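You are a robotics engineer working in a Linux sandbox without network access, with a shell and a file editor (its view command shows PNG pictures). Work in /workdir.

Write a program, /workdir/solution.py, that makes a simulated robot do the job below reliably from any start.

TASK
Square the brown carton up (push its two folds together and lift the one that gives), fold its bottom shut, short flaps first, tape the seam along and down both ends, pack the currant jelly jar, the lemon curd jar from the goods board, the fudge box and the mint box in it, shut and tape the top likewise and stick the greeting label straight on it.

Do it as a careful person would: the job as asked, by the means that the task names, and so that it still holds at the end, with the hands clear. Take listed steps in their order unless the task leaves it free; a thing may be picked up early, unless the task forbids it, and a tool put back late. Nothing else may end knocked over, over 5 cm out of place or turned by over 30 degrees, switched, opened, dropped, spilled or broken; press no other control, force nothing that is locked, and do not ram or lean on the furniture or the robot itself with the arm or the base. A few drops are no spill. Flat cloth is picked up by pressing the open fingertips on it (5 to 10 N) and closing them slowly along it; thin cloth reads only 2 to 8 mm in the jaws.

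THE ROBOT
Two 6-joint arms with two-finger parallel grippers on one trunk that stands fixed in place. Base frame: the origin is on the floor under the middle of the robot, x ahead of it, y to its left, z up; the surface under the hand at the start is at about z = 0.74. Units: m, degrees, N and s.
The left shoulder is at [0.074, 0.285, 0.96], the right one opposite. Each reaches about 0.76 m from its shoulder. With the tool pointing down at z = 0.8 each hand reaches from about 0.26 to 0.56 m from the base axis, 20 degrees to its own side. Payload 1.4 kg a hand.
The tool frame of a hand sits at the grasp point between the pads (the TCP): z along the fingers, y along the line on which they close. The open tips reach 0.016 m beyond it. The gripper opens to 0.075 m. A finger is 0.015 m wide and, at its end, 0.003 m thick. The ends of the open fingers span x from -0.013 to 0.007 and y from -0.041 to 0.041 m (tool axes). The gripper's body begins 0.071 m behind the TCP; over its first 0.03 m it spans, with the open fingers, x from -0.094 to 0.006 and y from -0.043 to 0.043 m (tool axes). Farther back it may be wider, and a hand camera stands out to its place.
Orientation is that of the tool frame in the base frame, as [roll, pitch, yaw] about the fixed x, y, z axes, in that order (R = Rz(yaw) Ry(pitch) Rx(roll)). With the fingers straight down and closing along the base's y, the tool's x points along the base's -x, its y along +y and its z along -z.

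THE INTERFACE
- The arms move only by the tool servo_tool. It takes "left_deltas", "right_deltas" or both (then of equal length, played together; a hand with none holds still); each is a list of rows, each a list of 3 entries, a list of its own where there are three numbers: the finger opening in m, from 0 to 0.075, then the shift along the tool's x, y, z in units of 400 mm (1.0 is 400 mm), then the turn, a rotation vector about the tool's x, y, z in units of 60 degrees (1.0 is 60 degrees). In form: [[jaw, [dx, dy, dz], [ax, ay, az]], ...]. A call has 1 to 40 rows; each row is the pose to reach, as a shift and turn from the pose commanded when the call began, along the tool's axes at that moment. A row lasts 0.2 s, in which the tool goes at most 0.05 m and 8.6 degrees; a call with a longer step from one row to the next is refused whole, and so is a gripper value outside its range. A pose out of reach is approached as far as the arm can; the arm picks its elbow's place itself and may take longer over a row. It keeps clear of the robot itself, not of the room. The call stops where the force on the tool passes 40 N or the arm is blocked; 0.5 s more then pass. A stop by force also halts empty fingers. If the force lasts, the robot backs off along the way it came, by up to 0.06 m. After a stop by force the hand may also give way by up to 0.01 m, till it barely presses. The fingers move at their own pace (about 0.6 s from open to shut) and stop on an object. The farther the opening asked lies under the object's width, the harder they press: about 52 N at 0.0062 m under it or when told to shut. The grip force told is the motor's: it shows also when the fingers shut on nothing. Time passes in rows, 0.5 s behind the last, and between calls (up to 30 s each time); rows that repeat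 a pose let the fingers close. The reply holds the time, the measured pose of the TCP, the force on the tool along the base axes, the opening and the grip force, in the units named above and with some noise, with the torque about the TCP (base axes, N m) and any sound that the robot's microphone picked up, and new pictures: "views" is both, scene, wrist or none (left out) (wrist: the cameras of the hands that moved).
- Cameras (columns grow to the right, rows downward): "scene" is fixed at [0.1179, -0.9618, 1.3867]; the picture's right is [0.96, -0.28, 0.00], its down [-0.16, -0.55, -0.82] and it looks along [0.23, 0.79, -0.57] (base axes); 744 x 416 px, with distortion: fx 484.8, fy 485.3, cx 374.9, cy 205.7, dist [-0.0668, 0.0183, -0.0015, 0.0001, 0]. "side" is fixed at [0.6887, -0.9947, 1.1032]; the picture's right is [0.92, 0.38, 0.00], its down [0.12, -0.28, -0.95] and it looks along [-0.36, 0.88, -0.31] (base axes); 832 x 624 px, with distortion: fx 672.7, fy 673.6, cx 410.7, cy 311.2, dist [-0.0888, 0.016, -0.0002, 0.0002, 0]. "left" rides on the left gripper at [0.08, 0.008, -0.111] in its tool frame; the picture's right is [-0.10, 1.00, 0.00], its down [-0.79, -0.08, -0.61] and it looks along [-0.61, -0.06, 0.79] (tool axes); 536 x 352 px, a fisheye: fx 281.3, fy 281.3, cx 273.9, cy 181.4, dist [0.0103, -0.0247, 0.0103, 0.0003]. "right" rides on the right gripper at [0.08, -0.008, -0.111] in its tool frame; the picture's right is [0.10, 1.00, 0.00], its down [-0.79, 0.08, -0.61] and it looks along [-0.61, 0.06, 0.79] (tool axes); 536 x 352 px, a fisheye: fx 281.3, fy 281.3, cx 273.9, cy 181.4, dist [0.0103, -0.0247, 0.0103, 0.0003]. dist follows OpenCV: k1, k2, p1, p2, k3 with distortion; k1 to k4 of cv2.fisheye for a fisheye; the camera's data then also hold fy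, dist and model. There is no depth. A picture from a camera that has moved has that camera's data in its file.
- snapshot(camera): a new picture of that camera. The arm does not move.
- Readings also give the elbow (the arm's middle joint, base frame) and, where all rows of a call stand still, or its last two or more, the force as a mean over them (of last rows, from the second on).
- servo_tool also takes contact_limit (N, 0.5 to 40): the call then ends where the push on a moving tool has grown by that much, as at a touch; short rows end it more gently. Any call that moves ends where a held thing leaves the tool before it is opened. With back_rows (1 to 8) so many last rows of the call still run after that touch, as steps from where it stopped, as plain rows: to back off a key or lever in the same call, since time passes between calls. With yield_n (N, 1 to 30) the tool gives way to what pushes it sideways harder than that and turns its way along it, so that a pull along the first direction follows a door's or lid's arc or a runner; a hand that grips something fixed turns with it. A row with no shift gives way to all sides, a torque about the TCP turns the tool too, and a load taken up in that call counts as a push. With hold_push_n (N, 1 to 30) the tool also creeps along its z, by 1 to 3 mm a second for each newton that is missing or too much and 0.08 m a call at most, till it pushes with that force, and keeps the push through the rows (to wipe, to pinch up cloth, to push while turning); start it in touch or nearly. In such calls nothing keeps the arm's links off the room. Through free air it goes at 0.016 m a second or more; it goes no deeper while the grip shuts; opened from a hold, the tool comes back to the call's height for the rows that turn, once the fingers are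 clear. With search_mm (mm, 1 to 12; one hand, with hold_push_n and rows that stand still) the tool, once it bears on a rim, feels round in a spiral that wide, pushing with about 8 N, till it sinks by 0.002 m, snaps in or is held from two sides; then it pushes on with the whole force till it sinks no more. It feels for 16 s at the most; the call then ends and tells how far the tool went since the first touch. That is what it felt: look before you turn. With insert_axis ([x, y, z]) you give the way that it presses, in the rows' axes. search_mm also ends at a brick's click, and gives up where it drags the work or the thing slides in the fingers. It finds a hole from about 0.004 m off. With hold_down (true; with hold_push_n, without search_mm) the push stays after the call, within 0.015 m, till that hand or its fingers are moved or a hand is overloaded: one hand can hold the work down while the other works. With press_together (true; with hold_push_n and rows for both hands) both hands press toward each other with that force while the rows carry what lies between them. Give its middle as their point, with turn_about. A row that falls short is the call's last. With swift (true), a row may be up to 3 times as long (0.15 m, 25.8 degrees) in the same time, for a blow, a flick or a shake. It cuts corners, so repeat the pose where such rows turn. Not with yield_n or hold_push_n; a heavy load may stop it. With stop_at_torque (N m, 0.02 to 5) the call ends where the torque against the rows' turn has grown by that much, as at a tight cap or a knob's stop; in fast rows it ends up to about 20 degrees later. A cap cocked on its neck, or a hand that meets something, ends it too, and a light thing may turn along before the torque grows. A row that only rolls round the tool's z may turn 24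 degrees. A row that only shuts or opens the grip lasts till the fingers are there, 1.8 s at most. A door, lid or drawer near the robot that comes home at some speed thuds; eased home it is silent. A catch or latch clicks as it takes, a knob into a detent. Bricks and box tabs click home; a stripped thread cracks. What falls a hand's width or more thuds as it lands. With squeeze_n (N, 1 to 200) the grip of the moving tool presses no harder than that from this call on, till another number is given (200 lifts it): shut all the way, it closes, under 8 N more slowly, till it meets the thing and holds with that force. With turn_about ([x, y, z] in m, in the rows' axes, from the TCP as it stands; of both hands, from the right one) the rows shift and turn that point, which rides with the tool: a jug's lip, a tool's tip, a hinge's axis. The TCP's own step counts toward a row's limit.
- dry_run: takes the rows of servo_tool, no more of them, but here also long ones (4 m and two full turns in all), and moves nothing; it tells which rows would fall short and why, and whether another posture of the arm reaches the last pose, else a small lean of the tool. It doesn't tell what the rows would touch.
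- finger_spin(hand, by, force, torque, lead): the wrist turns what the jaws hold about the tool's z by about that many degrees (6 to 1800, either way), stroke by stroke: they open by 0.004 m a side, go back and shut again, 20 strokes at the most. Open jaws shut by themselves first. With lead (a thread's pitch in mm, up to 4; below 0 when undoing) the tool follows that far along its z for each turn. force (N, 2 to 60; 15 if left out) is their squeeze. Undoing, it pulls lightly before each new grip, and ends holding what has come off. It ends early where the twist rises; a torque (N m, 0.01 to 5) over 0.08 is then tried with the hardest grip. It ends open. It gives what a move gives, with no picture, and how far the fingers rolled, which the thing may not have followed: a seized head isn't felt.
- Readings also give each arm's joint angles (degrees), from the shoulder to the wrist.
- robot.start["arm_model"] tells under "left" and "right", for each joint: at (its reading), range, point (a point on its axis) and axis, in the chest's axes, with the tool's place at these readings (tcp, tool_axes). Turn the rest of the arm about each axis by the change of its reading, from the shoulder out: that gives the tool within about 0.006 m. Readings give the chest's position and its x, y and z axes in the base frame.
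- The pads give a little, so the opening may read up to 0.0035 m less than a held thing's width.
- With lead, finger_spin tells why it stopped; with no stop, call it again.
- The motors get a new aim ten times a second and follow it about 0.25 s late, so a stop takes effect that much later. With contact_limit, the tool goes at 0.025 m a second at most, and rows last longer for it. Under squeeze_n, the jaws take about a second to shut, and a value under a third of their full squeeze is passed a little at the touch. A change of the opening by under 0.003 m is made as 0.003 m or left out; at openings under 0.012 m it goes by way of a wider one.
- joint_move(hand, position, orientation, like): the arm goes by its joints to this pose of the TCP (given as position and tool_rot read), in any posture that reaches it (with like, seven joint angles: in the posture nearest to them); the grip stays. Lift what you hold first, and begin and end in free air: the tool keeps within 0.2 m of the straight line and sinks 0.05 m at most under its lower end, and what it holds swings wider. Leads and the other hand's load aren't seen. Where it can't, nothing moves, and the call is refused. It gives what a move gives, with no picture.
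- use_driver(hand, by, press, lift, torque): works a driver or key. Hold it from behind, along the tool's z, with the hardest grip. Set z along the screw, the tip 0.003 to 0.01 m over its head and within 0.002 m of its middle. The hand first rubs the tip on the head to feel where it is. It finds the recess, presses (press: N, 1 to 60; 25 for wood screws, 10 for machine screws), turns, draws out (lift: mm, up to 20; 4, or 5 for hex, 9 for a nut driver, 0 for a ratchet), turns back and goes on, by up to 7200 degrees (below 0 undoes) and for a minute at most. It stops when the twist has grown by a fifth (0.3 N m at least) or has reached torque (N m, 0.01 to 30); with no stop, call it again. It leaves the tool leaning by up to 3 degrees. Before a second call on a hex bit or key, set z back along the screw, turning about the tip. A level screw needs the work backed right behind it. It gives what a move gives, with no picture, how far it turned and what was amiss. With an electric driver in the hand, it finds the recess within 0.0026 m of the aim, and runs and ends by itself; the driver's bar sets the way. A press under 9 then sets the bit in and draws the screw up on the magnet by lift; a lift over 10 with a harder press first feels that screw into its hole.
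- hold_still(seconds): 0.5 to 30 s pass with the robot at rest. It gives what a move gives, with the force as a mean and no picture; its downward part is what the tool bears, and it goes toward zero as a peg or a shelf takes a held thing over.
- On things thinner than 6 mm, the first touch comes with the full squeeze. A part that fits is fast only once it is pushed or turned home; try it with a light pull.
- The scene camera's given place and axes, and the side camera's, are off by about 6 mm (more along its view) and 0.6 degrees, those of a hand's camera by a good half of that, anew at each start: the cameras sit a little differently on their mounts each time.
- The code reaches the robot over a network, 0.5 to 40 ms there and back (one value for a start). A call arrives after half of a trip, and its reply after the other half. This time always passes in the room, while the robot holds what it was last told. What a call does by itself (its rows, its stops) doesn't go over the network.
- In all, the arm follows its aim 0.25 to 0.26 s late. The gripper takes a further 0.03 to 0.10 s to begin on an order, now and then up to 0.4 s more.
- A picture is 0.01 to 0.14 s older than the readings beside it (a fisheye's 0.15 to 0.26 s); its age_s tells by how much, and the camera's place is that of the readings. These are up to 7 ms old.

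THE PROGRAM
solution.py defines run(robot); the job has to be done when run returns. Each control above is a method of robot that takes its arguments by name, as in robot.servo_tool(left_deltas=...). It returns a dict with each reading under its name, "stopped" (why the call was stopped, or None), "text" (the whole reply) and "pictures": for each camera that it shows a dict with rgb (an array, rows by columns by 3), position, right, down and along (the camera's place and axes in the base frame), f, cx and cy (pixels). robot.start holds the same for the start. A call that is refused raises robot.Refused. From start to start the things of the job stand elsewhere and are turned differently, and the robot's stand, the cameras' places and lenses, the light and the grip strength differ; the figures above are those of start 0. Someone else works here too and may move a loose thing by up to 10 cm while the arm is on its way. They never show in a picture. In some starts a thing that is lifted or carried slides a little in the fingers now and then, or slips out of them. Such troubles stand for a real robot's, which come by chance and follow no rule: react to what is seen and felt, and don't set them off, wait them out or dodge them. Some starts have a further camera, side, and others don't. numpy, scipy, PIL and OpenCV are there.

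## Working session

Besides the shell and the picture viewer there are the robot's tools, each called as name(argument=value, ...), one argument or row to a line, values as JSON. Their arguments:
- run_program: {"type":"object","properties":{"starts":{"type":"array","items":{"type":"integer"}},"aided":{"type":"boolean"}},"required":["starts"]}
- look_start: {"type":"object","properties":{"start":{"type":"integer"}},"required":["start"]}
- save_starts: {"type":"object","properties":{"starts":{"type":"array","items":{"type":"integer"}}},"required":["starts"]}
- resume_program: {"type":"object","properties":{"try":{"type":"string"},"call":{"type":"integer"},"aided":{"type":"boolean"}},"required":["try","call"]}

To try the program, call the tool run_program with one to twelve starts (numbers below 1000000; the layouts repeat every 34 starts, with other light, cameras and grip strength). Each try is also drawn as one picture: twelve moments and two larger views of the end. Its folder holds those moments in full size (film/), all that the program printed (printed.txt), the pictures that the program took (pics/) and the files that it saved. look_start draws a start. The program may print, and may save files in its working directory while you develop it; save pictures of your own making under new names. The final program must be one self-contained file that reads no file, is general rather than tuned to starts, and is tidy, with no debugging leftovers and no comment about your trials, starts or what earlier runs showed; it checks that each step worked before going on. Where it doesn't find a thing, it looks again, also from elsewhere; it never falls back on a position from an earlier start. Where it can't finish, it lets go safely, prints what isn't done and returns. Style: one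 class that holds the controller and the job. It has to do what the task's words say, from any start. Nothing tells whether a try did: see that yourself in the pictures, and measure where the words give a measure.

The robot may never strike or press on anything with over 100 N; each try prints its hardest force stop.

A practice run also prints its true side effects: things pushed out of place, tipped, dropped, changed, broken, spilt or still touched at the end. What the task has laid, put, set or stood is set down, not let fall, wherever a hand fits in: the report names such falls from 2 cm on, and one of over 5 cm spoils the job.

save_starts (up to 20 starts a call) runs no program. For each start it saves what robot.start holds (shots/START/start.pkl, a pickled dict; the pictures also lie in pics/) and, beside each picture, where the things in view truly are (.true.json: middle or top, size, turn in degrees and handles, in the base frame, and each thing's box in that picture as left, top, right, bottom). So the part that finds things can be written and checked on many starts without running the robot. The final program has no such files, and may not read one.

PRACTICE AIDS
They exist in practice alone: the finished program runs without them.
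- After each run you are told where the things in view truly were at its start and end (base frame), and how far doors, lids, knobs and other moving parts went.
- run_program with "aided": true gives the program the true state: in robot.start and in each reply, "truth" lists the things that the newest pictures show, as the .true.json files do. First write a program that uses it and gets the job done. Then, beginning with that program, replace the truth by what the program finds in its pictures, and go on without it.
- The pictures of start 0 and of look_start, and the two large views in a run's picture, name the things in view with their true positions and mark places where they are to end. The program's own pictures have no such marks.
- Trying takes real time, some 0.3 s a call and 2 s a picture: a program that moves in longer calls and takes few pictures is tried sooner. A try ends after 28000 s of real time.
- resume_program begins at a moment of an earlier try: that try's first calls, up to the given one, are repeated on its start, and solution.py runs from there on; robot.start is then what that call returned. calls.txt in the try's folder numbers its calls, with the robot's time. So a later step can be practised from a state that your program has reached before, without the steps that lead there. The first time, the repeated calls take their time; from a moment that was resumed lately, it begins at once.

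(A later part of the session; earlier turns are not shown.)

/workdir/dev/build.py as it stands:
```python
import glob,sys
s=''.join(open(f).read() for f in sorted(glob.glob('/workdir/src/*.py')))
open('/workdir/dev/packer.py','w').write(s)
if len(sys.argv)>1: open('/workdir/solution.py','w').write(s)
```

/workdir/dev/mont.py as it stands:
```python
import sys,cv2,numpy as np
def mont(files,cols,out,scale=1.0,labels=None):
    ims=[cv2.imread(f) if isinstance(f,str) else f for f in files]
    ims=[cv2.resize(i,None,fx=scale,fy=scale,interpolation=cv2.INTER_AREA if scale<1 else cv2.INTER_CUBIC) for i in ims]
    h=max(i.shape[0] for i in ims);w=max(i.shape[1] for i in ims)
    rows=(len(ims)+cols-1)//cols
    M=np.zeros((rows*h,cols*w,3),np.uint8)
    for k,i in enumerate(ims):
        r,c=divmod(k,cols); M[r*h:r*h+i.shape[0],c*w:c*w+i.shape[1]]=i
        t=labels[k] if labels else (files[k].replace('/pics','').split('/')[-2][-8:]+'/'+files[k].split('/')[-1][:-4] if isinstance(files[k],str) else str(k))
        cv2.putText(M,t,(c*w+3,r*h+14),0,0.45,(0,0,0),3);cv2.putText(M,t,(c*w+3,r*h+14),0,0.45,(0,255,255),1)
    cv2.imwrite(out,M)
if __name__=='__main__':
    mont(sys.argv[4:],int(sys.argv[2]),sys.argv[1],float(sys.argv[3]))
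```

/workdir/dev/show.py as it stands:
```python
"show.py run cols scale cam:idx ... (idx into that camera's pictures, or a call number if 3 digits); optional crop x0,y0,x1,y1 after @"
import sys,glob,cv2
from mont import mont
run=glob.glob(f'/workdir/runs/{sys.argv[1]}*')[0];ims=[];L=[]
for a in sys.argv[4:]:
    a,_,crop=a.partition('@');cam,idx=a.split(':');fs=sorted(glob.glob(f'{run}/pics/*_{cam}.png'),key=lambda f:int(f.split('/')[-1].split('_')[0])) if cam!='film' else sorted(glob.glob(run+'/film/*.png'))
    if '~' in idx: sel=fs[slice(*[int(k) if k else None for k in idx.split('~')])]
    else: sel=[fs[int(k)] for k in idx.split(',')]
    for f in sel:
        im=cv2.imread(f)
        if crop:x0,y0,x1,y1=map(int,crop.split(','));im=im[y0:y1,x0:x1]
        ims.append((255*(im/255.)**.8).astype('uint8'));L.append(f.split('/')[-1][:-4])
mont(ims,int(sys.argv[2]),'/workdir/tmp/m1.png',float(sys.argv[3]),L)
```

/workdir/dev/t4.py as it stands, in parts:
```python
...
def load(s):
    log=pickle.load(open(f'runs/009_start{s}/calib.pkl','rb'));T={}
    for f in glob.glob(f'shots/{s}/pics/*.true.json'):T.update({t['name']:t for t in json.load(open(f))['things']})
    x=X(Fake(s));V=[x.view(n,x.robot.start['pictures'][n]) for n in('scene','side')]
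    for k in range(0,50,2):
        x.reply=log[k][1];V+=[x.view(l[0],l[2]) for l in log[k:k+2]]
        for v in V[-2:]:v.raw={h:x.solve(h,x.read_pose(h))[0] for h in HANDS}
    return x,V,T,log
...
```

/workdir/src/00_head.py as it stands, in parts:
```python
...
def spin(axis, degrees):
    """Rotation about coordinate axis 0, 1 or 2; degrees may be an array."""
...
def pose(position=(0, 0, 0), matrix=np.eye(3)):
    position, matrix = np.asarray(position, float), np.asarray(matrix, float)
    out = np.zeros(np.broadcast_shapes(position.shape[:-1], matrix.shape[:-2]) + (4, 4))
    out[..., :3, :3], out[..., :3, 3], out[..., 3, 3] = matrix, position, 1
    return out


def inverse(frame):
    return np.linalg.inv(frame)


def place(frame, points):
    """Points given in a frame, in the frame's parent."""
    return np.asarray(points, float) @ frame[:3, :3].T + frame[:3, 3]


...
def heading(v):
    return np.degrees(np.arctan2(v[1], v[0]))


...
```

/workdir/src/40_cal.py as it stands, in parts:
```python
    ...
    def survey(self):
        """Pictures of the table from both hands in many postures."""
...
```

run_program(
  starts=[0,1,2,3],
  aided=true,
)

```text
start 0: the program ran to its end; ended at 36 s after 30 calls; force stops 0; side effects: none; picture: runs/067_start0/film.png
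truly, at the start (base frame, m): brown carton middle [0.391, -0.289, 0.742], turned -108.0 degrees; currant jelly jar middle [0.303, 0.062, 0.784], turned -64.0 degrees; brown carton inside top [0.348, -0.275, 0.818], turned -108.0 degrees; lemon curd jar middle [0.342, -0.019, 0.784], turned -64.0 degrees; fudge box middle [0.217, 0.021, 0.769], turned -64.0 degrees; mint box middle [0.257, -0.06, 0.769], turned -64.0 degrees; greeting label middle [0.549, 0.003, 0.815], turned -98.0 degrees; goods board middle [0.28, 0.001, 0.744], turned -64.0 degrees; brown carton left bottom flap middle [0.319, -0.234, 0.748], turned to 0.0 degrees (shut 90.0, open 0.0); brown carton front bottom flap middle [0.306, -0.262, 0.742], turned to 0.0 degrees (shut 90.0, open 0.0); brown carton left wall middle [0.4, -0.261, 0.748], turned to 2.0 degrees (shut 90.0, open 0.0); brown carton back bottom flap middle [0.26, -0.404, 0.751], turned to 0.0 degrees (shut 90.0, open 0.0); brown carton back wall middle [0.344, -0.432, 0.751], turned to 178.0 degrees (shut 90.0, open 0.0); brown carton right bottom flap middle [0.254, -0.434, 0.744], turned to -0.0 degrees (shut 90.0, open 0.0); brown carton right wall middle [0.335, -0.461, 0.744], turned to 2.0 degrees (shut 90.0, open 0.0); brown carton left top flap middle [0.481, -0.287, 0.748], turned to 0.0 degrees (shut 90.0, open 0.0)
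truly, at the end (base frame, m): brown carton middle [0.391, -0.289, 0.742], turned -108.0 degrees; currant jelly jar middle [0.303, 0.062, 0.784], turned -64.0 degrees; brown carton inside top [0.348, -0.275, 0.818], turned -108.0 degrees; lemon curd jar middle [0.342, -0.019, 0.784], turned -64.0 degrees; fudge box middle [0.217, 0.021, 0.769], turned -64.0 degrees; mint box middle [0.257, -0.06, 0.769], turned -64.0 degrees; greeting label middle [0.549, 0.003, 0.815], turned -98.0 degrees; brown carton left top flap middle [0.481, -0.287, 0.748], turned to 0.0 degrees (shut 90.0, open 0.0); brown carton front top flap middle [0.475, -0.317, 0.742], turned to 0.0 degrees (shut 90.0, open 0.0); leaflet middle [0.683, -0.329, 0.873], turned -93.0 degrees; brown carton left wall middle [0.4, -0.261, 0.748], turned to 2.0 degrees (shut 90.0, open 0.0); label feeder middle [0.575, -0.001, 0.777], turned -98.0 degrees; goods board middle [0.28, 0.001, 0.744], turned -64.0 degrees; brown carton back top flap middle [0.429, -0.459, 0.751], turned to 0.0 degrees (shut 90.0, open 0.0); brown carton left bottom flap middle [0.319, -0.234, 0.748], turned to 0.0 degrees (shut 90.0, open 0.0); brown carton front bottom flap middle [0.306, -0.262, 0.742], turned to 0.0 degrees (shut 90.0, open 0.0)
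truly, parts that move: brown carton left bottom flap turns from 90 (shut) to 0 (open) degrees: 0 at the start, 0 to 0 on the way, 0 at the end; brown carton front bottom flap turns from 90 (shut) to 0 (open) degrees: 0 at the start, 0 to 0 on the way, 0 at the end; brown carton left wall turns from 90 (shut) to 0 (open) degrees: 2 at the start, 2 to 2 on the way, 2 at the end; brown carton back bottom flap turns from 90 (shut) to 0 (open) degrees: 0 at the start, 0 to 0 on the way, 0 at the end; brown carton back wall turns from 90 (shut) to 0 (open) degrees: 178 at the start, 178 to 178 on the way, 178 at the end; brown carton right bottom flap turns from 90 (shut) to 0 (open) degrees: -0 at the start, -0 to -0 on the way, -0 at the end; brown carton right wall turns from 90 (shut) to 0 (open) degrees: 2 at the start, 2 to 2 on the way, 2 at the end; brown carton left top flap turns from 90 (shut) to 0 (open) degrees: 0 at the start, 0 to 0 on the way, 0 at the end
CK survey call 30 t 35.7

start 1: the program ran to its end; ended at 35 s after 30 calls; force stops 0; side effects: none; picture: runs/067_start1/film.png
truly, at the start (base frame, m): brown carton middle [0.463, -0.175, 0.742], turned -98.0 degrees; currant jelly jar middle [0.531, 0.016, 0.784], turned -179.0 degrees; brown carton inside top [0.418, -0.169, 0.818], turned -98.0 degrees; lemon curd jar middle [0.441, 0.014, 0.784], turned -179.0 degrees; fudge box middle [0.529, 0.111, 0.769], turned -179.0 degrees; mint box middle [0.439, 0.109, 0.769], turned -179.0 degrees; greeting label middle [0.646, 0.109, 0.815], turned -83.0 degrees; brown carton front bottom flap middle [0.375, -0.163, 0.742], turned to 0.0 degrees (shut 90.0, open 0.0); brown carton left bottom flap middle [0.383, -0.134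, 0.748], turned to 0.0 degrees (shut 90.0, open 0.0); brown carton back bottom flap middle [0.354, -0.312, 0.751], turned to 0.0 degrees (shut 90.0, open 0.0); brown carton left wall middle [0.467, -0.145, 0.748], turned to 2.0 degrees (shut 90.0, open 0.0); brown carton right bottom flap middle [0.354, -0.342, 0.744], turned to -0.0 degrees (shut 90.0, open 0.0); brown carton back wall middle [0.442, -0.324, 0.751], turned to 178.0 degrees (shut 90.0, open 0.0); brown carton right wall middle [0.438, -0.354, 0.744], turned to 2.0 degrees (shut 90.0, open 0.0); brown carton left top flap middle [0.551, -0.157, 0.748], turned to 0.0 degrees (shut 90.0, open 0.0); brown carton front top flap middle [0.551, -0.187, 0.742], turned to 0.0 degrees (shut 90.0, open 0.0)
truly, at the end (base frame, m): brown carton middle [0.463, -0.175, 0.742], turned -98.0 degrees; currant jelly jar middle [0.531, 0.016, 0.784], turned -179.0 degrees; brown carton inside top [0.418, -0.169, 0.818], turned -98.0 degrees; lemon curd jar middle [0.441, 0.014, 0.784], turned -179.0 degrees; fudge box middle [0.529, 0.111, 0.769], turned -179.0 degrees; mint box middle [0.439, 0.109, 0.769], turned -179.0 degrees; greeting label middle [0.646, 0.109, 0.815], turned -83.0 degrees; goods board middle [0.485, 0.062, 0.744], turned -179.0 degrees; brown carton back wall middle [0.442, -0.324, 0.751], turned to 178.0 degrees (shut 90.0, open 0.0); brown carton back top flap middle [0.53, -0.336, 0.751], turned to 0.0 degrees (shut 90.0, open 0.0); brown carton right top flap middle [0.523, -0.365, 0.744], turned to -0.0 degrees (shut 90.0, open 0.0); brown carton right wall middle [0.438, -0.354, 0.744], turned to 2.0 degrees (shut 90.0, open 0.0); brown carton back bottom flap middle [0.354, -0.312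, 0.751], turned to 0.0 degrees (shut 90.0, open 0.0); brown carton front top flap middle [0.551, -0.187, 0.742], turned to 0.0 degrees (shut 90.0, open 0.0); brown carton right bottom flap middle [0.354, -0.342, 0.744], turned to -0.0 degrees (shut 90.0, open 0.0); brown carton left top flap middle [0.551, -0.157, 0.748], turned to 0.0 degrees (shut 90.0, open 0.0)
truly, parts that move: brown carton front bottom flap turns from 90 (shut) to 0 (open) degrees: 0 at the start, 0 to 0 on the way, 0 at the end; brown carton left bottom flap turns from 90 (shut) to 0 (open) degrees: 0 at the start, 0 to 0 on the way, 0 at the end; brown carton back bottom flap turns from 90 (shut) to 0 (open) degrees: 0 at the start, 0 to 0 on the way, 0 at the end; brown carton left wall turns from 90 (shut) to 0 (open) degrees: 2 at the start, 2 to 2 on the way, 2 at the end; brown carton right bottom flap turns from 90 (shut) to 0 (open) degrees: -0 at the start, -0 to -0 on the way, -0 at the end; brown carton back wall turns from 90 (shut) to 0 (open) degrees: 178 at the start, 178 to 178 on the way, 178 at the end; brown carton right wall turns from 90 (shut) to 0 (open) degrees: 2 at the start, 2 to 2 on the way, 2 at the end; brown carton left top flap turns from 90 (shut) to 0 (open) degrees: 0 at the start, 0 to 0 on the way, 0 at the end
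CK survey call 30 t 35.1

start 2: the program ran to its end; ended at 35 s after 30 calls; force stops 0; side effects: none; picture: runs/067_start2/film.png
truly, at the start (base frame, m): brown carton middle [0.469, -0.221, 0.742], turned -98.0 degrees; currant jelly jar middle [0.504, 0.144, 0.784], turned -90.0 degrees; brown carton inside top [0.425, -0.214, 0.818], turned -98.0 degrees; lemon curd jar middle [0.503, 0.054, 0.784], turned -90.0 degrees; fudge box middle [0.409, 0.144, 0.769], turned -90.0 degrees; mint box middle [0.408, 0.054, 0.769], turned -90.0 degrees; greeting label middle [0.635, 0.065, 0.815], turned -111.0 degrees; brown carton left bottom flap middle [0.389, -0.178, 0.748], turned to 0.0 degrees (shut 90.0, open 0.0); brown carton front bottom flap middle [0.381, -0.207, 0.742], turned to 0.0 degrees (shut 90.0, open 0.0); brown carton left wall middle [0.473, -0.191, 0.748], turned to 2.0 degrees (shut 90.0, open 0.0); brown carton back bottom flap middle [0.359, -0.356, 0.751], turned to 0.0 degrees (shut 90.0, open 0.0); brown carton right bottom flap middle [0.358, -0.386, 0.744], turned to -0.0 degrees (shut 90.0, open 0.0); goods board middle [0.456, 0.099, 0.744], turned -90.0 degrees; brown carton back wall middle [0.447, -0.369, 0.751], turned to 178.0 degrees (shut 90.0, open 0.0); brown carton left top flap middle [0.557, -0.203, 0.748], turned to 0.0 degrees (shut 90.0, open 0.0); brown carton front top flap middle [0.557, -0.234, 0.742], turned to 0.0 degrees (shut 90.0, open 0.0)
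truly, at the end (base frame, m): brown carton middle [0.469, -0.221, 0.742], turned -98.0 degrees; currant jelly jar middle [0.504, 0.144, 0.784], turned -90.0 degrees; brown carton inside top [0.425, -0.214, 0.818], turned -98.0 degrees; lemon curd jar middle [0.503, 0.054, 0.784], turned -90.0 degrees; fudge box middle [0.409, 0.144, 0.769], turned -90.0 degrees; mint box middle [0.408, 0.054, 0.769], turned -90.0 degrees; greeting label middle [0.635, 0.065, 0.815], turned -111.0 degrees; goods board middle [0.456, 0.099, 0.744], turned -90.0 degrees; brown carton back wall middle [0.447, -0.369, 0.751], turned to 178.0 degrees (shut 90.0, open 0.0); brown carton back top flap middle [0.534, -0.382, 0.751], turned to 0.0 degrees (shut 90.0, open 0.0); brown carton front top flap middle [0.557, -0.234, 0.742], turned to 0.0 degrees (shut 90.0, open 0.0); brown carton left wall middle [0.473, -0.191, 0.748], turned to 2.0 degrees (shut 90.0, open 0.0); brown carton left top flap middle [0.557, -0.203, 0.748], turned to 0.0 degrees (shut 90.0, open 0.0); brown carton right wall middle [0.442, -0.399, 0.744], turned to 2.0 degrees (shut 90.0, open 0.0); brown carton right top flap middle [0.526, -0.411, 0.744], turned to -0.0 degrees (shut 90.0, open 0.0); brown carton back bottom flap middle [0.359, -0.356, 0.751], turned to 0.0 degrees (shut 90.0, open 0.0)
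truly, parts that move: brown carton left bottom flap turns from 90 (shut) to 0 (open) degrees: 0 at the start, 0 to 0 on the way, 0 at the end; brown carton front bottom flap turns from 90 (shut) to 0 (open) degrees: 0 at the start, 0 to 0 on the way, 0 at the end; brown carton left wall turns from 90 (shut) to 0 (open) degrees: 2 at the start, 2 to 2 on the way, 2 at the end; brown carton back bottom flap turns from 90 (shut) to 0 (open) degrees: 0 at the start, 0 to 0 on the way, 0 at the end; brown carton right bottom flap turns from 90 (shut) to 0 (open) degrees: -0 at the start, -0 to -0 on the way, -0 at the end; brown carton back wall turns from 90 (shut) to 0 (open) degrees: 178 at the start, 178 to 178 on the way, 178 at the end; brown carton left top flap turns from 90 (shut) to 0 (open) degrees: 0 at the start, 0 to 0 on the way, 0 at the end; brown carton front top flap turns from 90 (shut) to 0 (open) degrees: 0 at the start, 0 to 0 on the way, 0 at the end
CK survey call 30 t 35.2

start 3: the program ran to its end; ended at 36 s after 30 calls; force stops 0; side effects: none; picture: runs/067_start3/film.png
truly, at the start (base frame, m): brown carton middle [0.469, -0.156, 0.742], turned -86.0 degrees; currant jelly jar middle [0.5, 0.061, 0.784], turned 170.0 degrees; brown carton inside top [0.425, -0.159, 0.818], turned -86.0 degrees; lemon curd jar middle [0.411, 0.077, 0.784], turned 170.0 degrees; fudge box middle [0.516, 0.155, 0.769], turned 170.0 degrees; mint box middle [0.427, 0.17, 0.769], turned 170.0 degrees; greeting label middle [0.71, 0.081, 0.815], turned -79.0 degrees; brown carton left bottom flap middle [0.382, -0.132, 0.748], turned to 0.0 degrees (shut 90.0, open 0.0); brown carton front bottom flap middle [0.38, -0.162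, 0.742], turned to 0.0 degrees (shut 90.0, open 0.0); brown carton left wall middle [0.467, -0.126, 0.748], turned to 2.0 degrees (shut 90.0, open 0.0); brown carton back bottom flap middle [0.391, -0.312, 0.751], turned to 0.0 degrees (shut 90.0, open 0.0); brown carton right bottom flap middle [0.397, -0.341, 0.744], turned to -0.0 degrees (shut 90.0, open 0.0); brown carton left top flap middle [0.552, -0.12, 0.748], turned to 0.0 degrees (shut 90.0, open 0.0); goods board middle [0.463, 0.115, 0.744], turned 170.0 degrees; brown carton back wall middle [0.479, -0.305, 0.751], turned to 178.0 degrees (shut 90.0, open 0.0); brown carton front top flap middle [0.558, -0.15, 0.742], turned to 0.0 degrees (shut 90.0, open 0.0)
truly, at the end (base frame, m): brown carton middle [0.469, -0.156, 0.742], turned -86.0 degrees; currant jelly jar middle [0.5, 0.061, 0.784], turned 170.0 degrees; brown carton inside top [0.425, -0.159, 0.818], turned -86.0 degrees; lemon curd jar middle [0.411, 0.077, 0.784], turned 170.0 degrees; fudge box middle [0.516, 0.155, 0.769], turned 170.0 degrees; mint box middle [0.427, 0.17, 0.769], turned 170.0 degrees; greeting label middle [0.71, 0.081, 0.815], turned -79.0 degrees; goods board middle [0.463, 0.115, 0.744], turned 170.0 degrees; brown carton back wall middle [0.479, -0.305, 0.751], turned to 178.0 degrees (shut 90.0, open 0.0); brown carton back top flap middle [0.568, -0.299, 0.751], turned to 0.0 degrees (shut 90.0, open 0.0); brown carton right wall middle [0.482, -0.336, 0.744], turned to 2.0 degrees (shut 90.0, open 0.0); brown carton right top flap middle [0.566, -0.33, 0.744], turned to -0.0 degrees (shut 90.0, open 0.0); brown carton back bottom flap middle [0.391, -0.312, 0.751], turned to 0.0 degrees (shut 90.0, open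 0.0); brown carton right bottom flap middle [0.397, -0.341, 0.744], turned to -0.0 degrees (shut 90.0, open 0.0); brown carton front top flap middle [0.558, -0.15, 0.742], turned to 0.0 degrees (shut 90.0, open 0.0); brown carton left wall middle [0.467, -0.126, 0.748], turned to 2.0 degrees (shut 90.0, open 0.0)
truly, parts that move: brown carton left bottom flap turns from 90 (shut) to 0 (open) degrees: 0 at the start, 0 to 0 on the way, 0 at the end; brown carton front bottom flap turns from 90 (shut) to 0 (open) degrees: 0 at the start, 0 to 0 on the way, 0 at the end; brown carton left wall turns from 90 (shut) to 0 (open) degrees: 2 at the start, 2 to 2 on the way, 2 at the end; brown carton back bottom flap turns from 90 (shut) to 0 (open) degrees: 0 at the start, 0 to 0 on the way, 0 at the end; brown carton right bottom flap turns from 90 (shut) to 0 (open) degrees: -0 at the start, -0 to -0 on the way, -0 at the end; brown carton left top flap turns from 90 (shut) to 0 (open) degrees: 0 at the start, 0 to 0 on the way, 0 at the end; brown carton back wall turns from 90 (shut) to 0 (open) degrees: 178 at the start, 178 to 178 on the way, 178 at the end; brown carton front top flap turns from 90 (shut) to 0 (open) degrees: 0 at the start, 0 to 0 on the way, 0 at the end
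CK survey call 30 t 35.7
```

```bash
cd /workdir; ls -d runs/* | tail -5; ls -la runs/067_start0
```

```text
runs/066_start3
runs/067_start0
runs/067_start1
runs/067_start2
runs/067_start3
total 15692
drwxr-xr-x  4 agent agent     4096 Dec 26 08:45 .
drwxr-xr-x 71 agent agent     4096 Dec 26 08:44 ..
-rw-r--r--  1 agent agent      578 Jan  1  1970 calls.txt
drwxr-xr-x  2 agent agent     4096 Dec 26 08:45 film
-rw-r--r--  1 agent agent  1273279 Jan  1  1970 film.png
drwxr-xr-x  2 agent agent     4096 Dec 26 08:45 pics
-rw-r--r--  1 agent agent       25 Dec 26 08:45 printed.txt
-rw-r--r--  1 agent agent      290 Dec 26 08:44 solution.py
-rw-r--r--  1 agent agent 14765132 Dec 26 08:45 survey.pkl
```

```bash
cd /workdir
grep -n "def sides" -A8 dev/exp.py | cut -c1-260; python3 - <<'E'
import sys;sys.path.insert(0,'/workdir/dev')
from exp import *
acc={}
for s in range(4):
    T=pickle.load(open(f'runs/067_start{s}/survey.pkl','rb'))['T'];c=T['brown carton']
    a=np.array(T['brown carton back wall']['centre'])-c['centre'];F=inverse(pose(np.r_[c['centre'][:2],.74],spin(2,heading(a))))
    for k,t in T.items():
        if 'carton' in k:acc.setdefault(k,[]).append(np.r_[place(F,t['centre']),place(F,t.get('pivot',t['centre'])),t['size']])
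for k,v in acc.items():print(k[12:].ljust(20),(np.mean(v,0)*1e3).round(1))
for s in range(4):
    T=pickle.load(open(f'runs/067_start{s}/survey.pkl','rb'))['T']
    print([{k:w for k,w in t.items() if k!='box'} for k,t in T.items() if k in('leaflet','red tape gun') or not any(w in k for w in('carton','jar','box','goods','gun','label'))])
E
```

```text
89:    def sides(s,B,shear=0):
90-        "frames of the four walls: origin middle, x along the wall, y outward, z toward the top"
91-        d=spin(2,shear)@EY;out={}
92-        for name,c,n,L in(('front',.0767*d,EY,.21),('back',-.0767*d,-EY,.21),('right',.1062*EX,spin(2,shear)@EX,.15),('left',-.1062*EX,-spin(2,shear)@EX,.15)):
93-            out[name]=(B@pose(c,np.stack([np.cross(n,UP),n,UP],1)),L)
94-        return out
95-    def plates(s,B,shear=0,ang={}):
96-        for k in[k for k in s.obstacles if k.startswith('c ')]:del s.obstacles[k]
97-        for name,(F,L) in s.sides(B,shear).items():Traceback (most recent call last):
  File "<stdin>", line 8, in <module>
KeyError: 'centre'
```

```bash
cd /workdir/dev; python3 show.py 067_start1 4 0.85 left:1~ right:1~ scene:-1@100,0,640,352
```

```text
(no output)
```

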